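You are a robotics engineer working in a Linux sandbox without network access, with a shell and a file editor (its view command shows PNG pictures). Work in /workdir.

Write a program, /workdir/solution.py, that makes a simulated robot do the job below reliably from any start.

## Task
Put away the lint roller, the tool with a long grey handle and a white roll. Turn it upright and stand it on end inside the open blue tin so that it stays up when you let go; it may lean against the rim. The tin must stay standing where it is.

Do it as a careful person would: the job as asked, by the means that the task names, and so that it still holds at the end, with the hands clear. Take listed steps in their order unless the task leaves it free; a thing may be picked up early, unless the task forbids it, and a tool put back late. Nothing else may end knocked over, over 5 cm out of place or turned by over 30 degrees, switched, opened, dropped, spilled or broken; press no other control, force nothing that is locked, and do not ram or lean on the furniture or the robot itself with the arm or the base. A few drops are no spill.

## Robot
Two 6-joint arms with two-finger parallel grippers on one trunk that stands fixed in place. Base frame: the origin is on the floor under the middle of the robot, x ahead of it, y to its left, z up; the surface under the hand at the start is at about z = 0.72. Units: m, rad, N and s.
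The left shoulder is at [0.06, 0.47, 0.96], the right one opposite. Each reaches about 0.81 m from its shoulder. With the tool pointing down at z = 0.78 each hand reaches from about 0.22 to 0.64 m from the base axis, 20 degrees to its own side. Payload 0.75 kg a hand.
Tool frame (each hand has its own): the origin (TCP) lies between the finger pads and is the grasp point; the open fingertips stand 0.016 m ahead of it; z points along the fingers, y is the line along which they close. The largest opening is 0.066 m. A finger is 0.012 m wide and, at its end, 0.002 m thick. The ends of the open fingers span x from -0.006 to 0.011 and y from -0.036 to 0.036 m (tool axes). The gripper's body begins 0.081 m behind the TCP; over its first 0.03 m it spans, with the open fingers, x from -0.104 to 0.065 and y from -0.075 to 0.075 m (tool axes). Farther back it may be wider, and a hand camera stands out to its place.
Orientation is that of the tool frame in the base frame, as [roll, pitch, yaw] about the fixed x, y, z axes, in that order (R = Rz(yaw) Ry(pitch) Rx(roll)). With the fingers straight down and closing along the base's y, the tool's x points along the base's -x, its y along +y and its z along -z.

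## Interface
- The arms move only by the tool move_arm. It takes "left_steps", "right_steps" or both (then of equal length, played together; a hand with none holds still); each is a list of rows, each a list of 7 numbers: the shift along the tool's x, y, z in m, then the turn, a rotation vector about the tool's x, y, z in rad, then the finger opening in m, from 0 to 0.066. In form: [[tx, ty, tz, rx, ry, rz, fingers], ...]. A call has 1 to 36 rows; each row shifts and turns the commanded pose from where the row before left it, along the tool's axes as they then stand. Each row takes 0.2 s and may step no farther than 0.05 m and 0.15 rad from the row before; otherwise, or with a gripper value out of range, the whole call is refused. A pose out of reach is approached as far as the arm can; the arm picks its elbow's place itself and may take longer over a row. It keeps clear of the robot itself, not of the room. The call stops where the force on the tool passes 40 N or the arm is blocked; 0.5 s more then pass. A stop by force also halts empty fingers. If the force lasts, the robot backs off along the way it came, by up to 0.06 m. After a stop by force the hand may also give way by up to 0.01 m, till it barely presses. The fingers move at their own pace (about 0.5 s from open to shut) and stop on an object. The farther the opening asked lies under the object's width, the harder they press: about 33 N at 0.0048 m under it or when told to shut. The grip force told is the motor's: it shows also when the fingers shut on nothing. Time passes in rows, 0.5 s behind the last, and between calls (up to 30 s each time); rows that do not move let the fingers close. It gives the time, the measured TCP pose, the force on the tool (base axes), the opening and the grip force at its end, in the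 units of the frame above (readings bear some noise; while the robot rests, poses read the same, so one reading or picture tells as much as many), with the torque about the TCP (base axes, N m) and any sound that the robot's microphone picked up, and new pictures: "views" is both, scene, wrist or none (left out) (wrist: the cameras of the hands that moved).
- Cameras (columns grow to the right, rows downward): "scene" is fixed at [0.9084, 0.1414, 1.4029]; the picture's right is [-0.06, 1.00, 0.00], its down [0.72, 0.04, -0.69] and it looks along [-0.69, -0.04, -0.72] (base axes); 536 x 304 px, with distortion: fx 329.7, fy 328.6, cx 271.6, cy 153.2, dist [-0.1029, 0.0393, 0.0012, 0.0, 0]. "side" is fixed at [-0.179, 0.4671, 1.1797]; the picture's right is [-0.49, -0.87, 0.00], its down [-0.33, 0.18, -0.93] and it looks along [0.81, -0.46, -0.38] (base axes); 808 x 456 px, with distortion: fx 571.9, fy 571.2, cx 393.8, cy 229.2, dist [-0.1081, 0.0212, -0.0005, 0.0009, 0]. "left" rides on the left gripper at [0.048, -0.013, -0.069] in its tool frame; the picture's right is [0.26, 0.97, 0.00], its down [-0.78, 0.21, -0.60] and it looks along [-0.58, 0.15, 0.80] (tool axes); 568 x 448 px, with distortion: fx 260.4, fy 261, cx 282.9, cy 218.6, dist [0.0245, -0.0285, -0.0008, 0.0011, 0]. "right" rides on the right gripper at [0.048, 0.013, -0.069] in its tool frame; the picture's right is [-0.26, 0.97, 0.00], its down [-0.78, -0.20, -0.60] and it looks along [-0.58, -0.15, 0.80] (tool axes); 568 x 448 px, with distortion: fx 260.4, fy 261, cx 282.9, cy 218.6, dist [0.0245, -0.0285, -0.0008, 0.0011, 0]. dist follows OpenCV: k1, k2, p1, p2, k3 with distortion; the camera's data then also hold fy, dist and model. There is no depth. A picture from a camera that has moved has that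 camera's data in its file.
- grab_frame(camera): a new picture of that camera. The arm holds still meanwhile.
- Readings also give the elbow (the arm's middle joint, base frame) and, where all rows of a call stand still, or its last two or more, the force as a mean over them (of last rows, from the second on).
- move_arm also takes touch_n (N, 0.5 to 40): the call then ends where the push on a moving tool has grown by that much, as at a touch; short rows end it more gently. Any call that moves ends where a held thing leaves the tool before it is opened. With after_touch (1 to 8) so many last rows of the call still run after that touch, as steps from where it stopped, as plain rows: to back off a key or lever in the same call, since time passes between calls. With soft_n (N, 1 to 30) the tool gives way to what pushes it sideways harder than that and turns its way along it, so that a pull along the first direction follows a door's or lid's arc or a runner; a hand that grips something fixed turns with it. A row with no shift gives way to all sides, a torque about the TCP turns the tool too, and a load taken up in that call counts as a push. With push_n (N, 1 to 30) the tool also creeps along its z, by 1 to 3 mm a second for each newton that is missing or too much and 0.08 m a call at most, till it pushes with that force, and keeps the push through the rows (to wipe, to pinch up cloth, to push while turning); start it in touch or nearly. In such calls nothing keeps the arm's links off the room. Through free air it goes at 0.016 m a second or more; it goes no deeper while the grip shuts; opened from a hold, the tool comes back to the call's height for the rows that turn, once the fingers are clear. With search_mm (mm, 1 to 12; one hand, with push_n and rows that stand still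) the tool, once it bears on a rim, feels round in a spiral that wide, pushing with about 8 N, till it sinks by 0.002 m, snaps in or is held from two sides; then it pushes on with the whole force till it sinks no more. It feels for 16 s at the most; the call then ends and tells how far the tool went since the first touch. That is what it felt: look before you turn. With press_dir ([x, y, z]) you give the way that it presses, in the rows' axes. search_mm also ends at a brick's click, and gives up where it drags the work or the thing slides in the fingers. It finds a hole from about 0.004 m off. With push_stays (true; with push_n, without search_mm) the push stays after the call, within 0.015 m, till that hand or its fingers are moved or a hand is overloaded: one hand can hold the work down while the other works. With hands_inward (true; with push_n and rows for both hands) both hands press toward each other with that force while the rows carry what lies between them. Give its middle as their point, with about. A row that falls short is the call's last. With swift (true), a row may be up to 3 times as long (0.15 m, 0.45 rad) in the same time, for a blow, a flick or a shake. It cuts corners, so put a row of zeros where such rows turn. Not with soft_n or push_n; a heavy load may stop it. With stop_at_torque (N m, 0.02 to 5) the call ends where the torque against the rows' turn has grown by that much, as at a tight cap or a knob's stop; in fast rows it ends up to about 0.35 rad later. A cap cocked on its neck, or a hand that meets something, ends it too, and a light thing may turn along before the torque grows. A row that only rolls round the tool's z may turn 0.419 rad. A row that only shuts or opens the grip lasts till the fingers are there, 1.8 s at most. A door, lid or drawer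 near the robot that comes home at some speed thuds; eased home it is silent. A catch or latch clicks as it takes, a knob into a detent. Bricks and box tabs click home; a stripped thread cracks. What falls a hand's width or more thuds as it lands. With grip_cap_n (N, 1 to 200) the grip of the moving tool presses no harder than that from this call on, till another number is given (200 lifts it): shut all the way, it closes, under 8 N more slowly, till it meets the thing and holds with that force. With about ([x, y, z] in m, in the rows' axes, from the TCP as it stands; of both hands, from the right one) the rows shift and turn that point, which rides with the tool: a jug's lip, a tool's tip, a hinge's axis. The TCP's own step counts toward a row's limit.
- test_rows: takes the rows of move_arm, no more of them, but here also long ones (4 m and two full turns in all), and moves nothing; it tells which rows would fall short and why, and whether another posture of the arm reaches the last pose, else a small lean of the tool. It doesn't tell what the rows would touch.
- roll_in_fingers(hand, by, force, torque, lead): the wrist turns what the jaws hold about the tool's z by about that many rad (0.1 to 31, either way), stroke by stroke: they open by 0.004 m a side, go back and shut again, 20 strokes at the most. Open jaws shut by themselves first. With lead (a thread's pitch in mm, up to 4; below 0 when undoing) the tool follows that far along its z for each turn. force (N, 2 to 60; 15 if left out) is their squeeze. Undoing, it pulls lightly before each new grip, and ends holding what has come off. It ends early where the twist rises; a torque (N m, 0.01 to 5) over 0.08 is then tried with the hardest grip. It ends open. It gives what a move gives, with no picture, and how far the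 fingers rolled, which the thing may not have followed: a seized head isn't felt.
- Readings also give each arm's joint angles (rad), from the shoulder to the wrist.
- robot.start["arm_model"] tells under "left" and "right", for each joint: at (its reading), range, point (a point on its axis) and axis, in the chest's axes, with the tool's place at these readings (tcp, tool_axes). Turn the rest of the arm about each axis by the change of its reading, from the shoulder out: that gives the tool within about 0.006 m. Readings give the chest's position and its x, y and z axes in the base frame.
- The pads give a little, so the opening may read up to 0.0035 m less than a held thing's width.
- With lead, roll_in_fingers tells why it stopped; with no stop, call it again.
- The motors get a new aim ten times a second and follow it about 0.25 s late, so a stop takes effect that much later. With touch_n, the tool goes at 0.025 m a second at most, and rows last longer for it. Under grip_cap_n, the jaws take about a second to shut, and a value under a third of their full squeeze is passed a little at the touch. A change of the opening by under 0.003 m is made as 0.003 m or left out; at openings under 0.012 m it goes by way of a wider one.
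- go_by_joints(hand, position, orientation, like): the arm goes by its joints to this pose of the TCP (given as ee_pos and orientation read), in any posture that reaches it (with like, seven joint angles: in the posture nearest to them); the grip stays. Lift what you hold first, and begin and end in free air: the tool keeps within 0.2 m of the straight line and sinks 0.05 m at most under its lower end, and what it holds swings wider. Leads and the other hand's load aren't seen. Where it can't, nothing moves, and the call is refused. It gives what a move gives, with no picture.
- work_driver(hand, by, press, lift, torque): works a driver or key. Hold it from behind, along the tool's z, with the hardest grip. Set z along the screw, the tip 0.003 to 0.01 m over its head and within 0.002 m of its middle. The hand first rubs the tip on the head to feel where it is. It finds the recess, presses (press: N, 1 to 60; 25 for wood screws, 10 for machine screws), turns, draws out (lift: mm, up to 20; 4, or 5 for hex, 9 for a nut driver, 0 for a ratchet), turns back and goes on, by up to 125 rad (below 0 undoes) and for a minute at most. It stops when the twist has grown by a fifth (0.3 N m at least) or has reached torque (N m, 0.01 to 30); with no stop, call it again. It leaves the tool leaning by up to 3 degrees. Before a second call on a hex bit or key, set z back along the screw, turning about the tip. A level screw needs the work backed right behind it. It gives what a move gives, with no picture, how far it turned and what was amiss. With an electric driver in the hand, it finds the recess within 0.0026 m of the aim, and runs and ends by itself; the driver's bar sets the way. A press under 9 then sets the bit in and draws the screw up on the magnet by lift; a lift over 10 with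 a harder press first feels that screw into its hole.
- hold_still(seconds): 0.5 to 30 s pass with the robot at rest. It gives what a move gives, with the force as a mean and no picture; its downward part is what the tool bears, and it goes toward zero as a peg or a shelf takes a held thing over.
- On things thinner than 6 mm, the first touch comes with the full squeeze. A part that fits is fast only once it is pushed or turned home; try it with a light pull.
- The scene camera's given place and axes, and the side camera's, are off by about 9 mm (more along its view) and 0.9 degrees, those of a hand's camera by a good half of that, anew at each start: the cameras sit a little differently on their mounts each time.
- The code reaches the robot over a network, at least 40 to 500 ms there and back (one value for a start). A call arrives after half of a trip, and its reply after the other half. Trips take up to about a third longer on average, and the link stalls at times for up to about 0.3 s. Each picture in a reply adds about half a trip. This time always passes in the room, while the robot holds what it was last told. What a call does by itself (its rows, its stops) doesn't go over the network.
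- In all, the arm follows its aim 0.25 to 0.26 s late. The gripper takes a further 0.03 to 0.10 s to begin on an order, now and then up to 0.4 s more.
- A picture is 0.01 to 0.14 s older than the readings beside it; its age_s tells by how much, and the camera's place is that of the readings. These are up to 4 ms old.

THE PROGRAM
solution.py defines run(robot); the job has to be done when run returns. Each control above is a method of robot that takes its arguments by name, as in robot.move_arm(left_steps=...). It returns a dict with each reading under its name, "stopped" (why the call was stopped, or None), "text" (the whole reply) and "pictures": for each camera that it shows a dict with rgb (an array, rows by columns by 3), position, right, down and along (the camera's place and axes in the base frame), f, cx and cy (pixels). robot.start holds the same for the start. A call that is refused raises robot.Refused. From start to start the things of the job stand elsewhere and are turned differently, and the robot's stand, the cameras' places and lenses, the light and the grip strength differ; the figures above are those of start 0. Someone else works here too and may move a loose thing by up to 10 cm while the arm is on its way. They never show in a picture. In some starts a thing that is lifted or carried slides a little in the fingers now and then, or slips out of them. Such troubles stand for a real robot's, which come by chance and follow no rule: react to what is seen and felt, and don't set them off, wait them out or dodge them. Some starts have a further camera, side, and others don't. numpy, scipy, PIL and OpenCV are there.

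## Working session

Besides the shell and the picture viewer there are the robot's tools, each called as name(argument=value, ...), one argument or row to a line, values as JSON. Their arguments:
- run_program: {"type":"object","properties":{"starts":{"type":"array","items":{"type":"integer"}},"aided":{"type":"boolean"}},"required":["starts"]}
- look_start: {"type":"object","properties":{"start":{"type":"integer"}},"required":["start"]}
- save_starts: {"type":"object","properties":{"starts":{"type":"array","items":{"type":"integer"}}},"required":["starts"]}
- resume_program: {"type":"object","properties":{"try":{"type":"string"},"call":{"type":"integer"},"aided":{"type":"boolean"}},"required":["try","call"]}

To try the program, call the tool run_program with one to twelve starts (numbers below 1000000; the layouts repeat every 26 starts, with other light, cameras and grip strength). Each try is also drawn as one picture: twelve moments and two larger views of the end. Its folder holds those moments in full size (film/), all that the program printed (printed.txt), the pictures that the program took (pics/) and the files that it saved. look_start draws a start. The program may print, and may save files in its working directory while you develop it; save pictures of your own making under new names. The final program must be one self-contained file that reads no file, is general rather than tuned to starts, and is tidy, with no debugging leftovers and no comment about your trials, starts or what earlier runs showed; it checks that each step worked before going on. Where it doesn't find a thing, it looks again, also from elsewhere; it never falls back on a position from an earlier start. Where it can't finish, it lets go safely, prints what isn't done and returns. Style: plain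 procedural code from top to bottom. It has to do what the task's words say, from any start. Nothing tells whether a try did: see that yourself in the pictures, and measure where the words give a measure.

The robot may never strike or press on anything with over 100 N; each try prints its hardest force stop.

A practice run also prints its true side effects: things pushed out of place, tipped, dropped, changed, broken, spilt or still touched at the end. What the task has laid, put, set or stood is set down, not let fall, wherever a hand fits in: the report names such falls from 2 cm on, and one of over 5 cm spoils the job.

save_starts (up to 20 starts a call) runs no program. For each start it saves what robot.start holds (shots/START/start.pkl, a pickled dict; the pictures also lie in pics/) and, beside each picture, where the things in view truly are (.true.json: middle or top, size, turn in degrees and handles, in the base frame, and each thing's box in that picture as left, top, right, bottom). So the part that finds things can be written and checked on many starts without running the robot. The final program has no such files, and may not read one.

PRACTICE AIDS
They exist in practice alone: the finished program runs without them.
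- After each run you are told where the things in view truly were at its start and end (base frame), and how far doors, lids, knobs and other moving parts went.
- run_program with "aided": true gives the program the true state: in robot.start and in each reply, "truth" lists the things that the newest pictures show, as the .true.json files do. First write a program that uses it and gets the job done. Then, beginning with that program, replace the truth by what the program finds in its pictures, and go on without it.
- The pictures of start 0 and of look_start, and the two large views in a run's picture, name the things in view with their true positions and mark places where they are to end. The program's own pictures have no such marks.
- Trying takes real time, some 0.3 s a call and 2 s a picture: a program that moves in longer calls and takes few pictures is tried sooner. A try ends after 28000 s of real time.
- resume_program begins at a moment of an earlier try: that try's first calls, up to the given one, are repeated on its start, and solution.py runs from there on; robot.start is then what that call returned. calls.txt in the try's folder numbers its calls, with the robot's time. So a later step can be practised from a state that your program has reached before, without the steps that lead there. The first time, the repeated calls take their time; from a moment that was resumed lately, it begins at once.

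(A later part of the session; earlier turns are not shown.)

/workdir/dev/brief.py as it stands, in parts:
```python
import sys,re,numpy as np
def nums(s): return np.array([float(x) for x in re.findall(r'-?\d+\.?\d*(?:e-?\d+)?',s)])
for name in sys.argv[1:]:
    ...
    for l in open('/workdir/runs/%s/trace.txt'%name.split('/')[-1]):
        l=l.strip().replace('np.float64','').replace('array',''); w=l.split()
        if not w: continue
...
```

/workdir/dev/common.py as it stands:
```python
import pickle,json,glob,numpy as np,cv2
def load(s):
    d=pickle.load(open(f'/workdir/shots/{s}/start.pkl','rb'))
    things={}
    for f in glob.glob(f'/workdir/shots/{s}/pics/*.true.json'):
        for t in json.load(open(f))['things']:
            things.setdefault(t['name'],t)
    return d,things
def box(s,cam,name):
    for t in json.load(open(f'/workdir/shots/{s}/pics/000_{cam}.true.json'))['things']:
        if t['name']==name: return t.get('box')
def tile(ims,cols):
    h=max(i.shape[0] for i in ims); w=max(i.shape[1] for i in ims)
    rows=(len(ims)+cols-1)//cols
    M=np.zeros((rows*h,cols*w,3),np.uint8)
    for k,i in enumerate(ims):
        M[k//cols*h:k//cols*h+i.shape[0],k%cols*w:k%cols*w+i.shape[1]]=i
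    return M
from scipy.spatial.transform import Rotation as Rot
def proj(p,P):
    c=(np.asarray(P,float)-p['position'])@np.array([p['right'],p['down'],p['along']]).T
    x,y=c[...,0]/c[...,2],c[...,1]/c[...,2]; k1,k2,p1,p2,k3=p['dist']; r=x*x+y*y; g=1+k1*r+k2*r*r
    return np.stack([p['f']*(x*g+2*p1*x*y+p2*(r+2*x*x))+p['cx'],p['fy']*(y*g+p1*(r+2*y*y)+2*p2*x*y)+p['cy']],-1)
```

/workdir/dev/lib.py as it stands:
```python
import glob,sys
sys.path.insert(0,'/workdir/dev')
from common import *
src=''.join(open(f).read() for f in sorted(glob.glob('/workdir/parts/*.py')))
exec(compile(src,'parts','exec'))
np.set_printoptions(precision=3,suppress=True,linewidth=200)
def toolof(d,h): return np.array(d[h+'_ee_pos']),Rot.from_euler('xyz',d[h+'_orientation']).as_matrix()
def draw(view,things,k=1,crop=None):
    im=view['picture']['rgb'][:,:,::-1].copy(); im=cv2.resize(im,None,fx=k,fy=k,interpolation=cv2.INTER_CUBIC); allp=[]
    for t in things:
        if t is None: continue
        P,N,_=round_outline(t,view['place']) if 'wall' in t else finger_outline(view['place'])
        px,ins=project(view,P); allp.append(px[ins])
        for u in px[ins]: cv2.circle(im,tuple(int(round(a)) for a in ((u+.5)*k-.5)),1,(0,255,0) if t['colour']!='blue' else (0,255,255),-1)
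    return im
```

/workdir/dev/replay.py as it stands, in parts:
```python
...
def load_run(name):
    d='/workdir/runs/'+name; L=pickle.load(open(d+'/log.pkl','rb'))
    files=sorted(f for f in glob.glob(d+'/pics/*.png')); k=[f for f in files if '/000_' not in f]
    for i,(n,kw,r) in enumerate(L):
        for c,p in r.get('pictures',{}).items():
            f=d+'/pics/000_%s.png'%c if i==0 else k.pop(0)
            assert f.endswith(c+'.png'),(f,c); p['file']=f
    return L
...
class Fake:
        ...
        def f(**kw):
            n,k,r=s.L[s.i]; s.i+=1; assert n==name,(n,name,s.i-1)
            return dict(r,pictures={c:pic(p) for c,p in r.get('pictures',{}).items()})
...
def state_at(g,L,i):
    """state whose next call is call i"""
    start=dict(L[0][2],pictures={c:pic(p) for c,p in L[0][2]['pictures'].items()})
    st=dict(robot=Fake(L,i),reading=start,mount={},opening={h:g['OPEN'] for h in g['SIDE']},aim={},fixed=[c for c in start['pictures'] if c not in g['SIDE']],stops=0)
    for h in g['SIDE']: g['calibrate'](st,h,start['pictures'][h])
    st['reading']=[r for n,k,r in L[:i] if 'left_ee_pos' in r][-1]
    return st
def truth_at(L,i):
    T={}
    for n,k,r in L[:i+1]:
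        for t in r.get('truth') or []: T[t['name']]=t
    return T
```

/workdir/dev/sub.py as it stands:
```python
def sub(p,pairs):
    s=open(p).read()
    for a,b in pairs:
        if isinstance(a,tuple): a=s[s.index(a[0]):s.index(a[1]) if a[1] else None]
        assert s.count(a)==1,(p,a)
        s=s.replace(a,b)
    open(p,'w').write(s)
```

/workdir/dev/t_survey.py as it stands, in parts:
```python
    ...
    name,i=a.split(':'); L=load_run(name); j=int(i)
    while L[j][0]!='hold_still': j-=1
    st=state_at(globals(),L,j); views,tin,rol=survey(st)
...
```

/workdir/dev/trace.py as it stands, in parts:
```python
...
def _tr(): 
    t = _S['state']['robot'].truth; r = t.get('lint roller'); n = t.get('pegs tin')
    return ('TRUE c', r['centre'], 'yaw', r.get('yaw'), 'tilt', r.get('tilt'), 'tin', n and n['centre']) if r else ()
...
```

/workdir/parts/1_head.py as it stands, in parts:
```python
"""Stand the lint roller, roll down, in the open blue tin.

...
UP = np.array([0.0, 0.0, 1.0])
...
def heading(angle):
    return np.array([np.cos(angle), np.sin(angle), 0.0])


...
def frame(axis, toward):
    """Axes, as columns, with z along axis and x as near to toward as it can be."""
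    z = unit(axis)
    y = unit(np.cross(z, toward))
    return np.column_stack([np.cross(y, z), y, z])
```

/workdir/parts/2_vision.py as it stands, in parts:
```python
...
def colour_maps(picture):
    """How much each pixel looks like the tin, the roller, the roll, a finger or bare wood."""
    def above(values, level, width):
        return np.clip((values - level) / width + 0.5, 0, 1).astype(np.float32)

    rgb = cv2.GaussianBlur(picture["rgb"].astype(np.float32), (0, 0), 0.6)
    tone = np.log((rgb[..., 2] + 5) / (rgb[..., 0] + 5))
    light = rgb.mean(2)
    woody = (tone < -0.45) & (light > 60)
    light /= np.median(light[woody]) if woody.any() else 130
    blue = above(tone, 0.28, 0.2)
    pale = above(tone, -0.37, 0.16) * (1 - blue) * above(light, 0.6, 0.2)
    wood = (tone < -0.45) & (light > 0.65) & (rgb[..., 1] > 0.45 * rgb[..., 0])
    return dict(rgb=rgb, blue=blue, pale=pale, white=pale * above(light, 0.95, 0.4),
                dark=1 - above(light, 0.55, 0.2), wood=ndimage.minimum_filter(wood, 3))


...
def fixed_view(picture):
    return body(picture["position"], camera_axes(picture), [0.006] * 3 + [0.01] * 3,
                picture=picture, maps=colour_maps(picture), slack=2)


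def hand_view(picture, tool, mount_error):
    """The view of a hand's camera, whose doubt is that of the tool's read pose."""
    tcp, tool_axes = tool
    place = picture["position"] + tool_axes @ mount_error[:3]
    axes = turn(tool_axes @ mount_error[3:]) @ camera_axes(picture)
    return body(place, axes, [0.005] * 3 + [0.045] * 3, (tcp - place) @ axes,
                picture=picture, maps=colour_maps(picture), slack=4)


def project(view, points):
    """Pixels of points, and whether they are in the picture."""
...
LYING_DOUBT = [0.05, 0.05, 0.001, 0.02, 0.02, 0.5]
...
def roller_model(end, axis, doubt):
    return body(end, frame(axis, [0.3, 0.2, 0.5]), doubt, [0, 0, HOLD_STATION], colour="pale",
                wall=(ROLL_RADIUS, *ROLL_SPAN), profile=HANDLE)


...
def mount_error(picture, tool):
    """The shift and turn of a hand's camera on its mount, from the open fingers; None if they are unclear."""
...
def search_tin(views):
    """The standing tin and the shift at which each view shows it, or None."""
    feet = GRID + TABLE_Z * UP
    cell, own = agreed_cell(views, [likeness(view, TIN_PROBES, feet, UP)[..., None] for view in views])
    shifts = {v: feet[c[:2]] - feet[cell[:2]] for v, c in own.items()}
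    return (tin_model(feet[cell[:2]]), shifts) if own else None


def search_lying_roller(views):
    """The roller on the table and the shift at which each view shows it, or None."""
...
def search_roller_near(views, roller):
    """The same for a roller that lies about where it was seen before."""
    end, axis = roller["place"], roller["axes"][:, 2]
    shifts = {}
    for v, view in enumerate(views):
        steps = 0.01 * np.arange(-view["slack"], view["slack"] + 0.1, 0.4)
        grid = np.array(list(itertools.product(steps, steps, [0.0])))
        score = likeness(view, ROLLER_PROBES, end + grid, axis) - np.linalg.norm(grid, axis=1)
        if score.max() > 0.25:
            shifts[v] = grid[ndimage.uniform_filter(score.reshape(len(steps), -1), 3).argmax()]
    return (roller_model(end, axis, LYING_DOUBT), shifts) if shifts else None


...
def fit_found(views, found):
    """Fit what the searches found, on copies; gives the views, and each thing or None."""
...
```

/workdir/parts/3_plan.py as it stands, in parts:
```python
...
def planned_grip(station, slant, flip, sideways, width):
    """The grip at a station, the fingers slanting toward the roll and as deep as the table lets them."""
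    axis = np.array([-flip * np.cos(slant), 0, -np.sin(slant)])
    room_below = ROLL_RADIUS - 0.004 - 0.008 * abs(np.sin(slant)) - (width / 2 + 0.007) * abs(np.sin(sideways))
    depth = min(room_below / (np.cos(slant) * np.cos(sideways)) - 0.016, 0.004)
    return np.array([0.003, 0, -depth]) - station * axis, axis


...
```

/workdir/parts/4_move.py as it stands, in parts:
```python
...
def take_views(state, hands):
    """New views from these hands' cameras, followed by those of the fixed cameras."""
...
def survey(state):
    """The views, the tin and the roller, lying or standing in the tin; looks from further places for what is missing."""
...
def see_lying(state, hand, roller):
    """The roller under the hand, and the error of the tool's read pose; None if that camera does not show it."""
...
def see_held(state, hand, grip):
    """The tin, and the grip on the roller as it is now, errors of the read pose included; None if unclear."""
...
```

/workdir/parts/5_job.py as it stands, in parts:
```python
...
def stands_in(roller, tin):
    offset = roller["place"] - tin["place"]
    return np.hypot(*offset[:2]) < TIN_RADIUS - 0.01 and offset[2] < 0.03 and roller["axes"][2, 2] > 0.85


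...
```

View /workdir/dev/z.png

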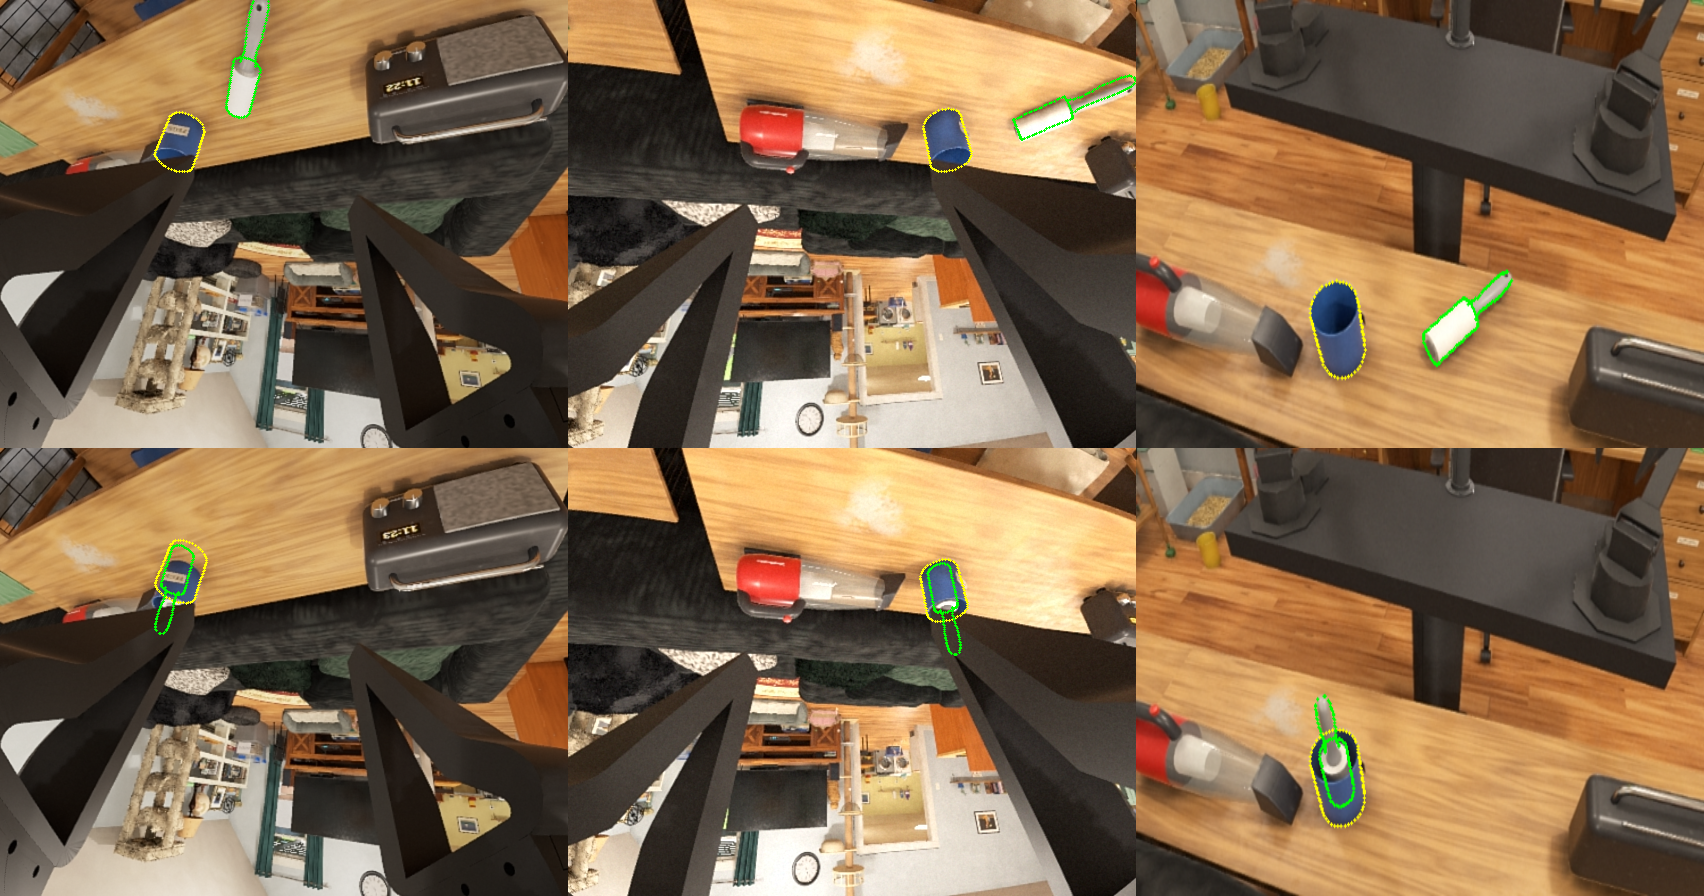

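```bash
cd /workdir && python - <<'E'
import sys; sys.path.insert(0,'dev')
from sub import sub
sub('parts/2_vision.py',[('slack=4)','slack=8)'),
('steps = 0.01 * np.arange(-view["slack"], view["slack"] + 0.1, 0.4)','steps = np.arange(-0.024, 0.025, 0.004)')])
E
cd dev && cat > t_replay.py <<'E'
# usage: t_replay.py [noside] runs...
from lib import *
from replay import *
import re,lib,os
def nums(s): return np.array([float(x) for x in re.findall(r'-?\d+\.?\d*(?:e-?\d+)?',s)])
_b=best_roller
def br(f):
    global B; B=_b(f); return B
lib.best_roller=br
noside='noside' in sys.argv; verbose='v' in sys.argv
for name in [a.rstrip('/').split('/')[-1] for a in sys.argv[1:] if 'start' in a]:
    L=load_run(name); st=None; grip=None; worst={}
    for l in open('../runs/%s/trace.txt'%name):
        w=l.replace('np.float64','').split()
        if w[0]=='plan':
            if 'shape' not in l: continue
            hand='left' if 'left' in l else 'right'
            if "'grip'" in l: G=nums(l[l.index("'grip'"):]); grip=(G[:3],G[3:6])
            else:
                sh=nums(l[l.index('shape'):]); grip=planned_grip(sh[0],sh[1]/57.3,sh[2],np.radians(sh[3]),.025)
        if len(w)<3 or w[2] not in('survey','lying','held'): continue
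        i=int(w[0][1:]); j=i
        while L[j][0]!='hold_still': j-=1
        m=st['mount'] if st else None
        st=state_at(globals(),L,j)
        if m: st['mount']=m
        if noside: st['fixed']=['scene']
        T=truth_at(L,i); tc=np.array(T['lint roller']['centre']); tt=np.array(T['pegs tin']['centre'])-[0,0,.055]
        try:
            if w[2]=='survey': v,tin,rol=survey(st); ok=tin and rol
            elif w[2]=='lying':
                ax=-heading(np.radians(T['lint roller']['yaw'])); ok=see_lying(st,hand,roller_model(tc-0.1085*ax,ax,LYING_DOUBT))[0]; v,tin,rol=B
                if 'None' in w[4]: continue
            else:
                ok,g=see_held(st,hand,grip); grip=g or grip; v,tin,rol=B
        except (AssertionError,KeyError) as e: ok=None; rol=tin=None
        if not ok: print(name,w[0],w[2],'FAIL',tin and tin['seen'],rol and rol['seen']); continue
        if not tin: continue
        e=1000*(rol['place']+.1085*rol['axes'][:,2]-tin['place']-tc+tt)
        key=w[2]+('U' if rol['axes'][2,2]>.8 else ''); worst[key]=max(worst.get(key,0),round(float(np.abs(e).max())))
        if verbose or np.abs(e).max()>(7 if key[-1]=='U' else 14) or key=='surveyU' and not stands_in(rol,tin): print(name,w[0],key,np.round(e),tin['seen'],rol['seen'],np.round(v[0]['moved']*[1e3,1e3,1e3,57,57,57],1))
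    print(name,worst)
E
(python t_replay.py ../runs/009* ../runs/008_start10 ../runs/008_start25 > a.txt 2>&1 &  python t_replay.py noside ../runs/009* ../runs/008_start10 ../runs/008_start25 > b.txt 2>&1; wait); cat a.txt; echo NOSIDE; cat b.txt; python - <<'E'
import pickle
print([s for s in range(40) if 'side' not in pickle.load(open(f'../shots/{s}/start.pkl','rb'))['pictures']])
E
```

```text
009_start1 {'survey': 3, 'lying': 3, 'held': 3, 'heldU': 4, 'surveyU': 3}
009_start12 {'survey': 4, 'lying': 4, 'held': 4, 'heldU': 5, 'surveyU': 3}
009_start17 {'survey': 4, 'lying': 4, 'held': 5, 'heldU': 4, 'surveyU': 2}
009_start2 {'survey': 3, 'lying': 4, 'held': 3, 'heldU': 5, 'surveyU': 2}
009_start25 {'survey': 3, 'lying': 5, 'held': 2, 'heldU': 4, 'surveyU': 3}
009_start8 {'survey': 3, 'lying': 4, 'held': 4, 'heldU': 4, 'surveyU': 3}
008_start10 #7 survey FAIL None None
008_start10 #61 survey FAIL None None
008_start10 #123 survey FAIL None None
008_start10 {'lying': 5, 'held': 5, 'heldU': 4}
008_start25 #7 survey FAIL None None
008_start25 #57 survey FAIL None None
008_start25 #71 survey FAIL None None
008_start25 #120 survey FAIL None None
008_start25 #154 survey FAIL None None
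008_start25 {'lying': 11, 'held': 10}
NOSIDE
009_start1 #51 heldU [2. 3. 7.] [55. 49.] [ 70. 100.] [-2.6  2.5 -2.5 -6.7 -2.1  4.7]
009_start1 {'survey': 5, 'lying': 5, 'held': 5, 'heldU': 7, 'surveyU': 3}
009_start12 {'survey': 3, 'lying': 4, 'held': 6, 'heldU': 6, 'surveyU': 4}
009_start17 {'survey': 5, 'lying': 7, 'held': 9, 'heldU': 4, 'surveyU': 2}
009_start2 {'survey': 2, 'lying': 5, 'held': 4, 'heldU': 4, 'surveyU': 2}
009_start25 #27 lying [ 36. -32.  -1.] [ 0. 33.] [95. 84.] [-1.4  1.  -1.7 -1.1  1.2  3.2]
009_start25 #33 lying [ 36. -33.  -0.] [ 0. 32.] [72. 82.] [-1.4  1.  -1.2 -1.3  1.1  3.4]
009_start25 #38 lying [ 36. -33.  -0.] [ 0. 33.] [63. 85.] [-1.3  1.  -0.9 -1.6  1.   3.5]
009_start25 #43 lying [ 36. -32.  -0.] [ 0. 33.] [64. 83.] [-1.3  1.  -0.6 -1.6  1.   3.5]
009_start25 #51 held FAIL [72. 31.] [ 0. 86.]
009_start25 #58 heldU [ 32. -22.  -6.] [60. 36.] [ 24. 121.] [-6.3  2.1  3.8  3.4 -0.3  6.6]
009_start25 #78 heldU [-19.   1.  -2.] [50.  7.] [23. 76.] [ 0.3  1.2  1.3  3.5 -2.   0.8]
009_start25 {'survey': 3, 'lying': 36, 'heldU': 32, 'surveyU': 2}
009_start8 {'survey': 3, 'lying': 5, 'held': 4, 'heldU': 4, 'surveyU': 2}
008_start10 #7 survey FAIL None None
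008_start10 #44 heldU [  2.  10. -24.] [55. 52.] [26. 80.] [-0.1  0.9 -3.4  1.1  2.4  0.4]
008_start10 #49 heldU [ -3.  19. -22.] [52. 52.] [69. 80.] [ 2.4  3.  -2.1  0.4  2.8  0.3]
008_start10 #61 survey FAIL None None
008_start10 #123 survey FAIL None None
008_start10 {'lying': 7, 'held': 10, 'heldU': 24}
008_start25 #7 survey FAIL None None
008_start25 #19 lying [ 38. -33.  -0.] [ 0. 30.] [99. 74.] [-1.4  0.9 -2.1 -1.3  0.9  3.1]
008_start25 #24 lying [ 39. -33.  -0.] [ 0. 30.] [93. 89.] [-1.4  0.8 -1.5 -1.1  0.6  2.7]
008_start25 #32 held FAIL [21. 30.] [ 0. 98.]
008_start25 #40 held [ 39. -21. -10.] [29. 29.] [ 20. 110.] [-2.4  1.7 -0.6  1.9  3.5  6.7]
008_start25 #45 held [ 32. -16. -20.] [26. 30.] [ 16. 107.] [-3.9  2.5 -0.1  2.3  3.6  5.3]
008_start25 #57 survey FAIL None None
008_start25 #63 lying [ 39. -27.   0.] [ 0. 32.] [ 39. 130.] [-1.9  0.4 -1.5  0.4  1.8  1. ]
008_start25 #71 survey FAIL None None
008_start25 #77 lying [ 40. -27.   0.] [ 0. 34.] [ 93. 111.] [-3.1  1.3 -3.3  0.5  0.2  1.7]
008_start25 #83 lying [ 40. -28.   0.] [ 0. 33.] [92. 93.] [-2.7  1.4 -2.1  0.   0.6  2.3]
008_start25 #88 lying [ 40. -27.   0.] [ 0. 33.] [87. 96.] [-3.2  1.8 -1.2 -0.3  0.9  2.1]
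008_start25 #96 held FAIL [28. 29.] [ 12. 100.]
008_start25 #103 held FAIL [27. 29.] [ 0. 98.]
008_start25 #108 held FAIL [26. 30.] [ 6. 89.]
008_start25 #120 survey FAIL None None
008_start25 #126 lying [ 41. -28.  -0.] [ 0. 31.] [ 77. 105.] [-2.3  1.3 -5.8 -0.1  0.3  2.8]
008_start25 #132 lying [ 48. -21.   0.] [ 0. 30.] [52. 68.] [-0.9  1.9  0.4 -2.4  2.   1.7]
008_start25 #137 lying [ 47. -22.   0.] [ 0. 30.] [49. 68.] [-1.3  1.7  1.3 -0.8  0.6  2.1]
008_start25 #142 lying [ 47. -22.   0.] [ 0. 30.] [47. 75.] [-1.4  1.6  1.5  0.2 -0.2  2.4]
008_start25 #154 survey FAIL None None
008_start25 #160 lying [ 40. -28.  -0.] [ 0. 32.] [ 78. 102.] [-2.1  1.1 -5.4 -0.3  0.5  2.7]
008_start25 #166 lying [ 46. -21.   0.] [ 0. 28.] [56. 68.] [-1.2  1.9 -1.7 -1.8  1.6  1.5]
008_start25 #171 lying [ 46. -22.   0.] [ 0. 30.] [49. 70.] [-1.4  1.6 -1.  -0.9  0.8  1.7]
008_start25 {'lying': 48, 'held': 39}
[]
```

```bash
cd /workdir/dev && python - <<'E'
from lib import *
from replay import *
L=load_run('009_start25'); ims=[]
for i in (47,54,74):
    while L[i][0]!='hold_still': i+=1
    st=state_at(globals(),L,i); st['fixed']=['scene']; views=take_views(st,['right']); f=search_tin(views); print(f[0]['place'],f[1])
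    views,tin=fit_found(views,[f]); print(tin['place'],tin['seen'])
    for v in views:
        c=project(v,tin['place'][None]+.06*UP)[0][0]; k=3; x,y=(np.maximum(c-60,0)).astype(int)
        ims+=[draw(v,[tin],k)[y*k:y*k+360,x*k:x*k+360],cv2.cvtColor(cv2.resize((v['maps']['blue']*255).astype(np.uint8),None,fx=k,fy=k),cv2.COLOR_GRAY2BGR)[y*k:y*k+360,x*k:x*k+360]]
cv2.imwrite('z.png',tile(ims,4))
E
```

```text
[ 0.42 -0.07  0.72] {0: array([ 0.02, -0.07,  0.  ]), 1: array([0., 0., 0.])}
[ 0.428 -0.078  0.72 ] [73. 37.]
[ 0.44 -0.09  0.72] {0: array([ 0.  , -0.04,  0.  ]), 1: array([-0.02,  0.02,  0.  ])}
[ 0.434 -0.078  0.72 ] [64. 33.]
[ 0.46 -0.11  0.72] {0: array([0., 0., 0.])}
[ 0.474 -0.093  0.72 ] [48.  0.]
```

View /workdir/dev/z.png

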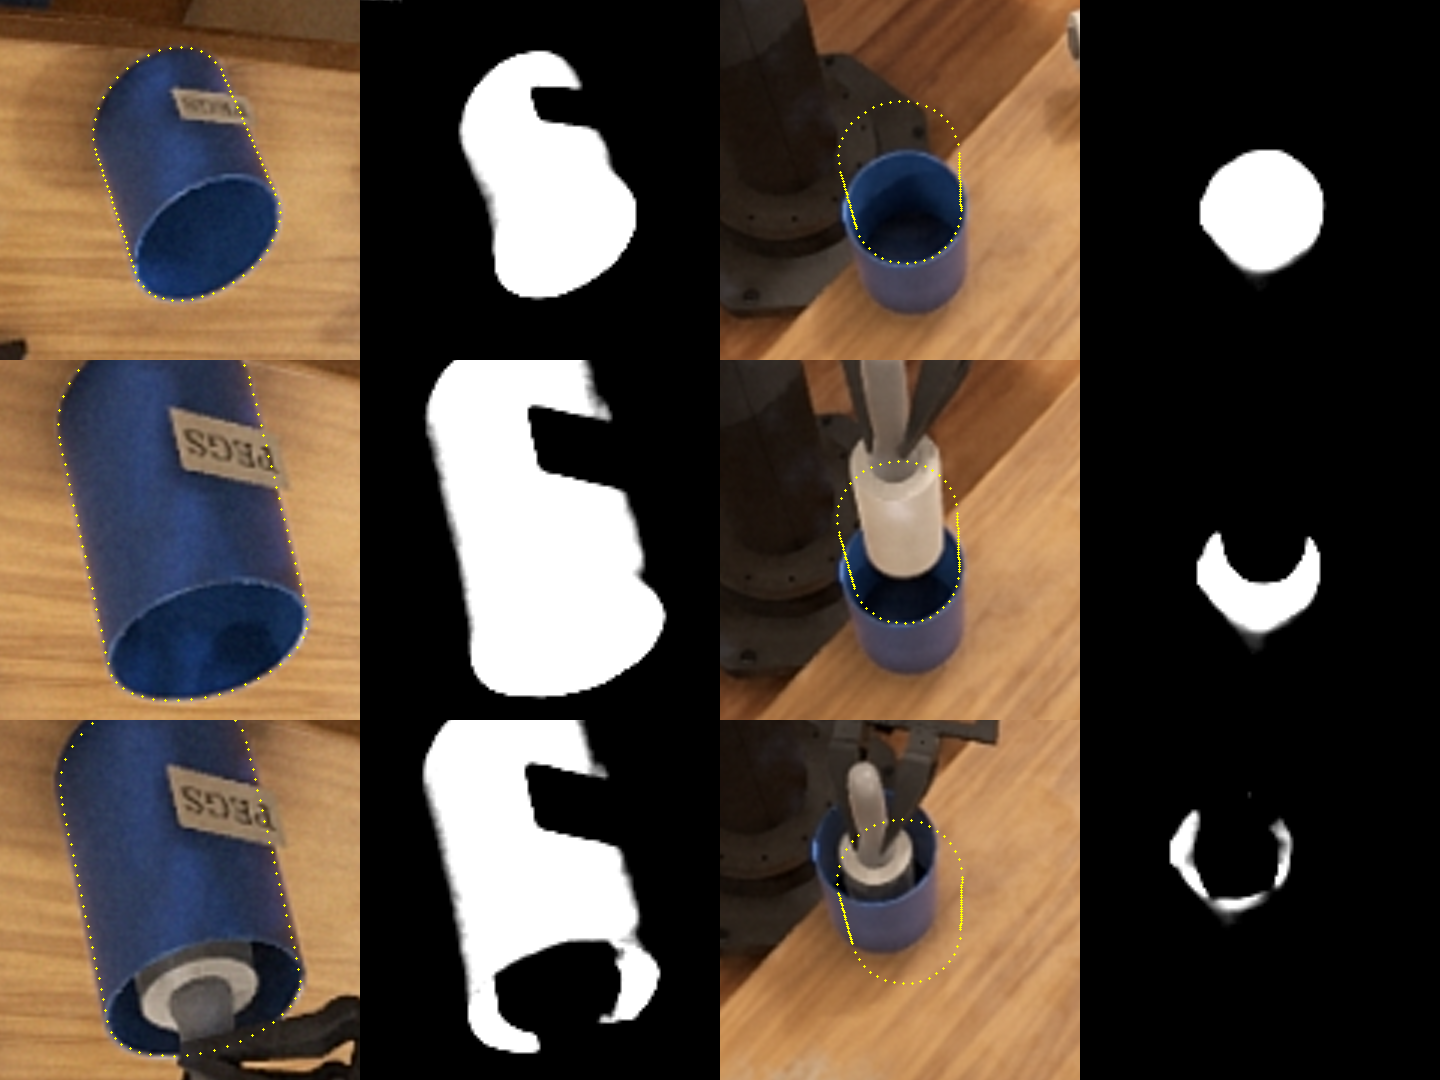

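```bash
cd /workdir/dev && cat > t_col.py <<'E'
from lib import *
import pickle
R=[]
for s in range(40):
    d,t=load(s)
    views=[fixed_view(d['pictures'][c]) for c in ('scene','side')]
    for h in ('left','right'):
        m=mount_error(d['pictures'][h],toolof(d,h)); views.append(hand_view(d['pictures'][h],toolof(d,h),np.zeros(6) if m is None else m))
    views,tin,rol=fit_found(views,[search_tin(views),search_lying_roller(views)])
    for k,v in enumerate(views):
        rgb=v['maps']['rgb']; tone=np.log((rgb[...,2]+5)/(rgb[...,0]+5)); light=rgb.mean(2); woody=(tone<-0.45)&(light>60)
        def S(P):
            px,ins=project(v,np.array(P)); px=np.rint(px[ins]).astype(int); return rgb[px[:,1],px[:,0]]
        A=frame(UP,v['place']-tin['place'])
        wall=S([tin['place']+A@[.044*np.cos(a),.044*np.sin(a),z] for a in np.radians(np.arange(-55,56,10)) for z in np.arange(.012,.1,.01)]) if tin['seen'][k]>20 else np.zeros((0,3))
        B=frame(rol['axes'][:,2],v['place']-rol['place']); ok=rol['seen'][k]>60
        roll=S([rol['place']+B@[0,y,z] for y in np.arange(-.018,.019,.006) for z in np.arange(.02,.09,.01)]) if ok else np.zeros((0,3))
        hd=S([rol['place']+B@[0,y,z] for y in (-.005,0,.005) for z in np.arange(.13,.21,.005)]) if ok else np.zeros((0,3))
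        R.append(dict(s=s,k=k,wood=np.median(rgb[woody],0),dark=np.median(rgb[(light<70)&(light>25)&(abs(tone)<.4)],0),wall=wall,roll=roll,handle=hd))
pickle.dump(R,open('col.pkl','wb'))
E
python t_col.py; python - <<'E'
import pickle,numpy as np,cv2
R=pickle.load(open('col.pkl','rb'))
def f(c): c=c+5; return np.stack([np.log(c[...,2]/c[...,0]),np.log(c[...,2]/c[...,1])],-1)
ims=[]
for mode in (0,1,2):
    im=np.full((500,600,3),255,np.uint8)
    for x in np.arange(-1,1.6,.25): cv2.line(im,(int(250+x*250),0),(int(250+x*250),500),(0,0,0) if x==0 else (220,)*3); cv2.line(im,(0,int(300-x*400)),(600,int(300-x*400)),(0,0,0) if x==0 else (220,)*3)
    W=np.mean([f(r['wood']) for r in R],0); D=np.mean([f(r['dark']) for r in R],0)
    for n,col in (('wall',(255,0,0)),('roll',(0,160,0)),('handle',(0,0,255))):
        for r in R:
            off=[0,f(r['wood'])-W,f(r['dark'])-D][mode]
            c=r[n]
            if n!='wall': c=c[c.mean(1)>.55*r['wood'].mean()]
            for p in f(c)-off: cv2.circle(im,(int(250+p[0]*250),int(300-p[1]*400)),0,col)
    ims.append(im)
print(W,D,np.std([f(r['wood']) for r in R],0),np.std([f(r['dark']) for r in R],0))
for k in range(4):
    X=np.array([np.r_[f(r['wood']),f(r['dark']),f(np.median(r['roll'],0)),f(np.median(r['handle'],0))] for r in R if r['k']==k and len(r['roll']) and len(r['handle'])]); print(k,X.mean(0).round(2),X.std(0).round(2),np.corrcoef(X.T)[6].round(2))
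cv2.imwrite('z.png',np.hstack(ims))
E
```

```text
[-0.78046876 -0.46426582] [-0.18164389 -0.0986739 ] [0.07300219 0.03933128] [0.06653731 0.03592214]
0 [-0.83 -0.49 -0.14 -0.08 -0.09 -0.06 -0.09 -0.05] [0.07 0.04 0.06 0.03 0.05 0.03 0.06 0.03] [0.81 0.81 0.81 0.73 0.88 0.82 1.   0.94]
1 [-0.79 -0.46 -0.16 -0.09 -0.04 -0.03 -0.08 -0.05] [0.06 0.04 0.06 0.03 0.26 0.14 0.06 0.03] [0.65 0.52 0.81 0.76 0.05 0.06 1.   0.91]
2 [-0.76 -0.46 -0.21 -0.11 -0.09 -0.05 -0.09 -0.05] [0.07 0.04 0.06 0.03 0.1  0.05 0.07 0.04] [0.67 0.63 0.68 0.6  0.5  0.49 1.   0.95]
3 [-0.76 -0.45 -0.22 -0.11 -0.16 -0.09 -0.11 -0.05] [0.05 0.02 0.06 0.03 0.09 0.05 0.05 0.03] [ 0.7   0.87  0.45  0.34 -0.21 -0.25  1.    0.87]
```

View /workdir/dev/z.png

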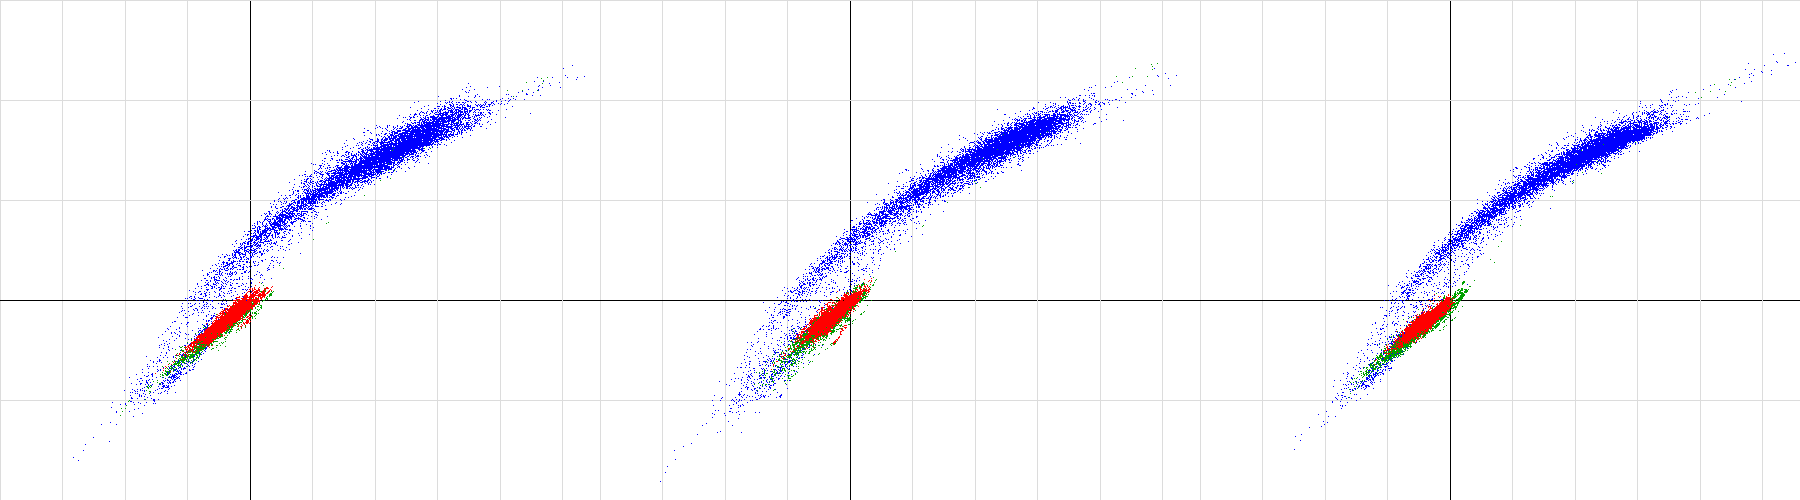

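```bash
cd /workdir && python - <<'E'
import sys; sys.path.insert(0,'dev')
from sub import sub
sub('parts/2_vision.py',[('    blue = above(tone, 0.28, 0.2)\n','    blue = above(np.log((rgb[..., 2] + 5) / (rgb[..., 1] + 5)) - 0.1 * tone, 0.095, 0.07) * (tone > -0.25)\n')])
E
cd dev && cat > t_start.py <<'E'
from lib import *
ims=[]; E=[]
noside='noside' in sys.argv
for s in range(int(sys.argv[1]),int(sys.argv[2])):
    d,t=load(s)
    views=[fixed_view(d['pictures'][c]) for c in ('scene','side') if c in d['pictures'] and not(noside and c=='side')]; ms=[]
    for h in ('left','right'):
        m=mount_error(d['pictures'][h],toolof(d,h)); ms.append(m is not None); views.append(hand_view(d['pictures'][h],toolof(d,h),np.zeros(6) if m is None else m))
    views,tin,rol=fit_found(views,[search_tin(views),search_lying_roller(views)])
    if not tin or not rol: print(s,'FAIL'); continue
    et=1000*(tin['place']-t['pegs tin']['centre'])[:2]; er=1000*(rol['place']+.1085*rol['axes'][:,2]-t['lint roller']['centre'])[:2]
    ey=(np.degrees(np.arctan2(-rol['axes'][1,2],-rol['axes'][0,2]))-t['lint roller']['yaw']+180)%360-180
    print(s,np.round(et),np.round(er),round(ey,1),tin['seen'],rol['seen'],ms)
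    if s%5==0:
        ims+=[cv2.resize(cv2.cvtColor((v['maps']['blue']*255).astype(np.uint8),cv2.COLOR_GRAY2BGR)//3*2+v['picture']['rgb'][...,::-1]//3,(400,260),interpolation=cv2.INTER_AREA) for v in views]
if not noside: cv2.imwrite('z.png',tile(ims[:24],4))
E
(python t_start.py 0 40 > a.txt; python t_replay.py ../runs/009* >> a.txt ) 2>&1 &  (python t_start.py 0 40 noside > b.txt; python t_replay.py noside ../runs/009* ../runs/008_start10 ../runs/008_start25 | grep -v 'survey FAIL None' >> b.txt) 2>&1; wait; cat a.txt; echo NOSIDE; cat b.txt
```

```text
0 [6. 2.] [1. 2.] 0.4 [76. 78.  0.  0.] [127. 120.  82.   0.] [False, True]
1 [-3. -8.] [ -0. -11.] 0.0 [83. 75.  0. 44.] [123.  72. 116.   0.] [False, True]
2 [-2. -3.] [ 1. -2.] -0.0 [84. 78.  0. 84.] [109.  95. 128.   0.] [True, True]
3 [-1. -1.] [3. 1.] -0.2 [76. 78.  1. 34.] [135.  88.  20.   0.] [False, True]
4 [ 0. -6.] [-1. -1.] 0.5 [76. 75. 80. 60.] [121. 131. 131.   0.] [True, True]
5 [ 5. -4.] [ 8. -2.] 0.5 [79. 84.  0. 64.] [132. 107.  87.  75.] [True, True]
6 [-13.  -8.] [-22.  -6.] 0.9 [80. 79.  0.  0.] [132. 109.  40.   0.] [True, True]
7 [2. 7.] [2. 8.] 0.2 [84. 84. 77. 81.] [124. 121. 120.   0.] [True, True]
8 [ 6. -3.] [ 5. -6.] 0.5 [83. 82.  0. 67.] [131.  95.  96.   0.] [True, True]
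9 [-1.  5.] [-4.  7.] -0.5 [76. 78.  0. 80.] [125. 126. 124.   0.] [True, True]
10 [-2. -5.] [-7.  4.] 1.2 [76. 75.  0. 54.] [127.  90. 130.   4.] [True, True]
11 [-6. -1.] [-4. -4.] -0.3 [74. 83. 40. 82.] [126. 100. 127.  41.] [True, True]
12 [-2. -0.] [-4. -3.] -0.5 [84. 82.  0. 84.] [131. 107. 117.   0.] [True, True]
13 [-0.  2.] [2. 1.] 0.2 [81. 79.  0. 84.] [125. 122.  43.   0.] [False, True]
14 [-0.  1.] [4. 5.] -0.7 [75. 80.  0. 81.] [135. 100. 106.   0.] [True, True]
15 [-8.  1.] [18. -4.] 1.4 [84. 80.  3. 45.] [ 68.  17. 112.   0.] [True, True]
16 [ 0. -2.] [ 5. -6.] 0.1 [76. 78. 52. 38.] [135. 102.  86.   0.] [True, True]
17 [3. 2.] [-0.  4.] -0.7 [84. 84.  0. 72.] [131. 117. 116.   0.] [False, True]
18 [-6. -2.] [-2.  1.] 0.1 [84. 82.  0. 54.] [122. 120. 105.  46.] [True, True]
19 [2. 4.] [7. 1.] -0.0 [73. 84.  0.  0.] [126.   0.  95.  77.] [True, True]
20 [3. 0.] [ 5. -3.] 0.1 [83. 79.  0. 38.] [126. 101. 130.  24.] [True, False]
21 [4. 2.] [4. 1.] 1.1 [84. 84. 35. 51.] [121. 119. 130.   0.] [True, False]
22 [1. 2.] [-2. -0.] 0.2 [84. 77. 44. 44.] [131. 118. 102.  43.] [True, False]
23 [6. 2.] [ 4. -3.] -0.3 [84. 84. 39. 32.] [132. 121. 124. 110.] [True, True]
24 [-7.  3.] [-5.  0.] 0.6 [77. 83.  0. 71.] [119. 131.  78.   0.] [True, False]
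25 [ 1. -0.] [ 3. -4.] -0.9 [82. 84. 39. 80.] [108. 124. 129.  79.] [False, True]
26 [ 1. -7.] [-2. -5.] 0.4 [75. 84. 54. 78.] [127.  92. 104.   0.] [False, True]
27 [-6. -4.] [-6. -7.] -0.1 [77. 84.  0. 78.] [126. 117. 133.   0.] [True, True]
28 [-3. -3.] [-3. -8.] -0.4 [84. 79.  0. 83.] [131.  83. 113.   0.] [True, True]
29 [-6.  8.] [-1.  7.] -0.4 [77. 82. 77. 69.] [127. 119. 119.   0.] [False, False]
30 [-2. -6.] [-3.  2.] -0.0 [77. 83.  0. 63.] [125.  42.   0.   0.] [False, False]
31 [-4. -9.] [-3. -7.] 1.0 [81. 78.  0. 51.] [130.  85. 121.  92.] [False, True]
32 [-8. -2.] [-12.  -0.] 0.4 [77. 79.  0. 82.] [129.  86.  74.   0.] [True, True]
33 [-2.  5.] [-4.  6.] -1.2 [84. 79.  0. 83.] [119.   0.  58.   0.] [True, False]
34 [-1. -3.] [-3. -7.] 0.7 [84. 78.  0. 44.] [133. 113.  85.   0.] [False, False]
35 [-1. -5.] [-4.  2.] -1.1 [75. 82.  0. 84.] [127. 127. 126.   0.] [True, True]
36 [ 1. -1.] [-1.  6.] 0.3 [82. 83.  0. 67.] [128. 129. 102.   0.] [True, True]
37 [-0. -4.] [ 3. -7.] 0.1 [82. 84.  0. 54.] [132. 121. 102.   0.] [False, True]
38 [-3.  0.] [-9. -2.] -0.0 [84. 80.  0. 78.] [132.  90. 112.   0.] [True, True]
39 [ 5. -3.] [ 9. -2.] -1.0 [83. 84. 40. 84.] [132. 105. 117.   0.] [True, True]
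009_start1 {'survey': 3, 'lying': 3, 'held': 3, 'heldU': 4, 'surveyU': 3}
009_start12 {'survey': 4, 'lying': 5, 'held': 4, 'heldU': 5, 'surveyU': 3}
009_start17 {'survey': 4, 'lying': 4, 'held': 5, 'heldU': 3, 'surveyU': 2}
009_start2 {'survey': 3, 'lying': 4, 'held': 3, 'heldU': 3, 'surveyU': 2}
009_start25 {'survey': 3, 'lying': 5, 'held': 2, 'heldU': 4, 'surveyU': 2}
009_start8 {'survey': 3, 'lying': 3, 'held': 2, 'heldU': 4, 'surveyU': 3}
NOSIDE
0 [3. 7.] [-1.  9.] -0.4 [76.  0.  0.] [127.  82.   0.] [False, True]
1 [ -8. -12.] [ -4. -13.] -0.6 [82.  0. 44.] [124. 116.   0.] [False, True]
2 [-3. -4.] [ 0. -3.] -0.1 [84.  0. 84.] [107. 128.   0.] [True, True]
3 [-0.  1.] [3. 0.] -0.5 [76.  1. 36.] [134.  21.   0.] [False, True]
4 [-0. -5.] [-3.  1.] 0.6 [77. 79. 57.] [121. 131.   0.] [True, True]
5 [ 3. -5.] [ 6. -4.] 0.4 [79.  0. 64.] [132.  87.  75.] [True, True]
6 [-14. -10.] [-22.  -9.] 0.8 [80.  0.  0.] [132.  37.   0.] [True, True]
7 [2. 7.] [1. 8.] 0.0 [84. 77. 37.] [126. 121.   0.] [True, True]
8 [ 4. -1.] [ 3. -4.] 0.7 [84.  0. 67.] [131.  97.   0.] [True, True]
9 [-3.  8.] [-7. 13.] -0.5 [77.  0. 80.] [127. 131.   0.] [True, True]
10 [-3.  7.] [-4. 15.] 0.6 [76.  5. 78.] [126.  12.  29.] [True, True]
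11 [-8. -2.] [-6. -5.] -0.2 [75. 40. 82.] [123. 126.  42.] [True, True]
12 [-1.  3.] [-1. -0.] -1.5 [84.  0. 83.] [131. 117.   0.] [True, True]
13 [-1.  2.] [0. 2.] 0.3 [81.  0. 84.] [125.  43.   0.] [False, True]
14 [-2.  0.] [6. 9.] -1.4 [75.  0. 80.] [134. 106.   0.] [True, True]
15 [-4. -4.] [15. -5.] 2.8 [84.  3. 46.] [ 71. 120.   0.] [True, True]
16 [-1. -2.] [ 3. -6.] 0.1 [76. 52. 37.] [135.  86.   0.] [True, True]
17 [3. 4.] [-3. 10.] -0.4 [84.  0. 72.] [129. 116.   0.] [False, True]
18 [-9. -4.] [-2. -0.] -1.0 [84.  0. 56.] [123. 105.  47.] [True, True]
19 [-1.  9.] [5. 6.] -0.1 [73.  0.  0.] [126. 103.  71.] [True, True]
20 [-1.  2.] [-1. -3.] 0.4 [82.  0. 38.] [123. 130.  25.] [True, False]
21 [4. 1.] [4. 1.] 1.0 [84. 36. 49.] [121. 125.   0.] [True, False]
22 [3. 3.] [1. 0.] -0.2 [84. 43. 44.] [131. 102.  32.] [True, False]
23 [7. 4.] [ 5. -1.] 0.2 [84. 39. 32.] [132. 122. 107.] [True, True]
24 [-9.  4.] [-8.  3.] 1.0 [77.  0. 71.] [121.  97.   0.] [True, False]
25 [-1.  1.] [ 1. -3.] -0.9 [82. 39. 80.] [106. 129.  79.] [False, True]
26 [ 3. -3.] [ 0. -3.] 0.3 [75. 53. 79.] [127. 104.   0.] [False, True]
27 [-8. -2.] [-9. -3.] -0.2 [79.  0. 78.] [126. 133.   0.] [True, True]
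28 [-6. -2.] [-6. -9.] -0.9 [84.  0. 83.] [130. 113.   0.] [True, True]
29 [-8.  8.] [-4.  7.] -0.4 [77. 78. 68.] [127. 119.   0.] [False, False]
30 [ 2. -0.] [-2.  3.] 0.9 [77.  0. 63.] [127.   0.   0.] [False, False]
31 [-5. -7.] [-5. -5.] 1.2 [81.  0. 51.] [130. 121.  93.] [False, True]
32 [-9. -5.] [-14.  -4.] 0.2 [77.  0. 82.] [129.  73.   0.] [True, True]
33 [-3.  5.] [-5.  6.] -1.2 [84.  0. 83.] [119.  59.   0.] [True, False]
34 [-2. -7.] [ -4. -10.] 0.5 [84.  0. 44.] [133.  85.   0.] [False, False]
35 [ 0. -1.] [-1.  8.] -1.0 [76.  0. 84.] [127. 125.   0.] [True, True]
36 [-0. -1.] [-3.  5.] 0.4 [83.  0. 67.] [128. 102.   0.] [True, True]
37 [-1. -1.] [ 2. -7.] 0.1 [82.  0. 54.] [133. 103.   0.] [False, True]
38 [-3.  1.] [-9. -2.] -0.3 [84.  0. 78.] [132. 112.   0.] [True, True]
39 [ 2. -3.] [ 7. -1.] -1.1 [83. 40. 84.] [132. 117.   0.] [True, True]
009_start1 {'survey': 5, 'lying': 5, 'held': 5, 'heldU': 7, 'surveyU': 2}
009_start12 {'survey': 3, 'lying': 4, 'held': 7, 'heldU': 6, 'surveyU': 4}
009_start17 {'survey': 5, 'lying': 7, 'held': 6, 'heldU': 4, 'surveyU': 2}
009_start2 {'survey': 2, 'lying': 5, 'held': 2, 'heldU': 3, 'surveyU': 2}
009_start25 {'survey': 4, 'lying': 7, 'held': 2, 'heldU': 5, 'surveyU': 2}
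009_start8 {'survey': 3, 'lying': 4, 'held': 3, 'heldU': 4, 'surveyU': 2}
008_start10 #44 heldU [ -3.  11. -14.] [67. 74.] [59. 98.] [ 1.1  1.2 -2.5  0.9  3.3  0.1]
008_start10 #49 heldU [-4.  8. -8.] [66. 67.] [ 83. 106.] [-0.9  1.  -2.6  1.   3.  -0.2]
008_start10 {'lying': 7, 'held': 10, 'heldU': 14}
008_start25 {'lying': 13, 'held': 8}
```

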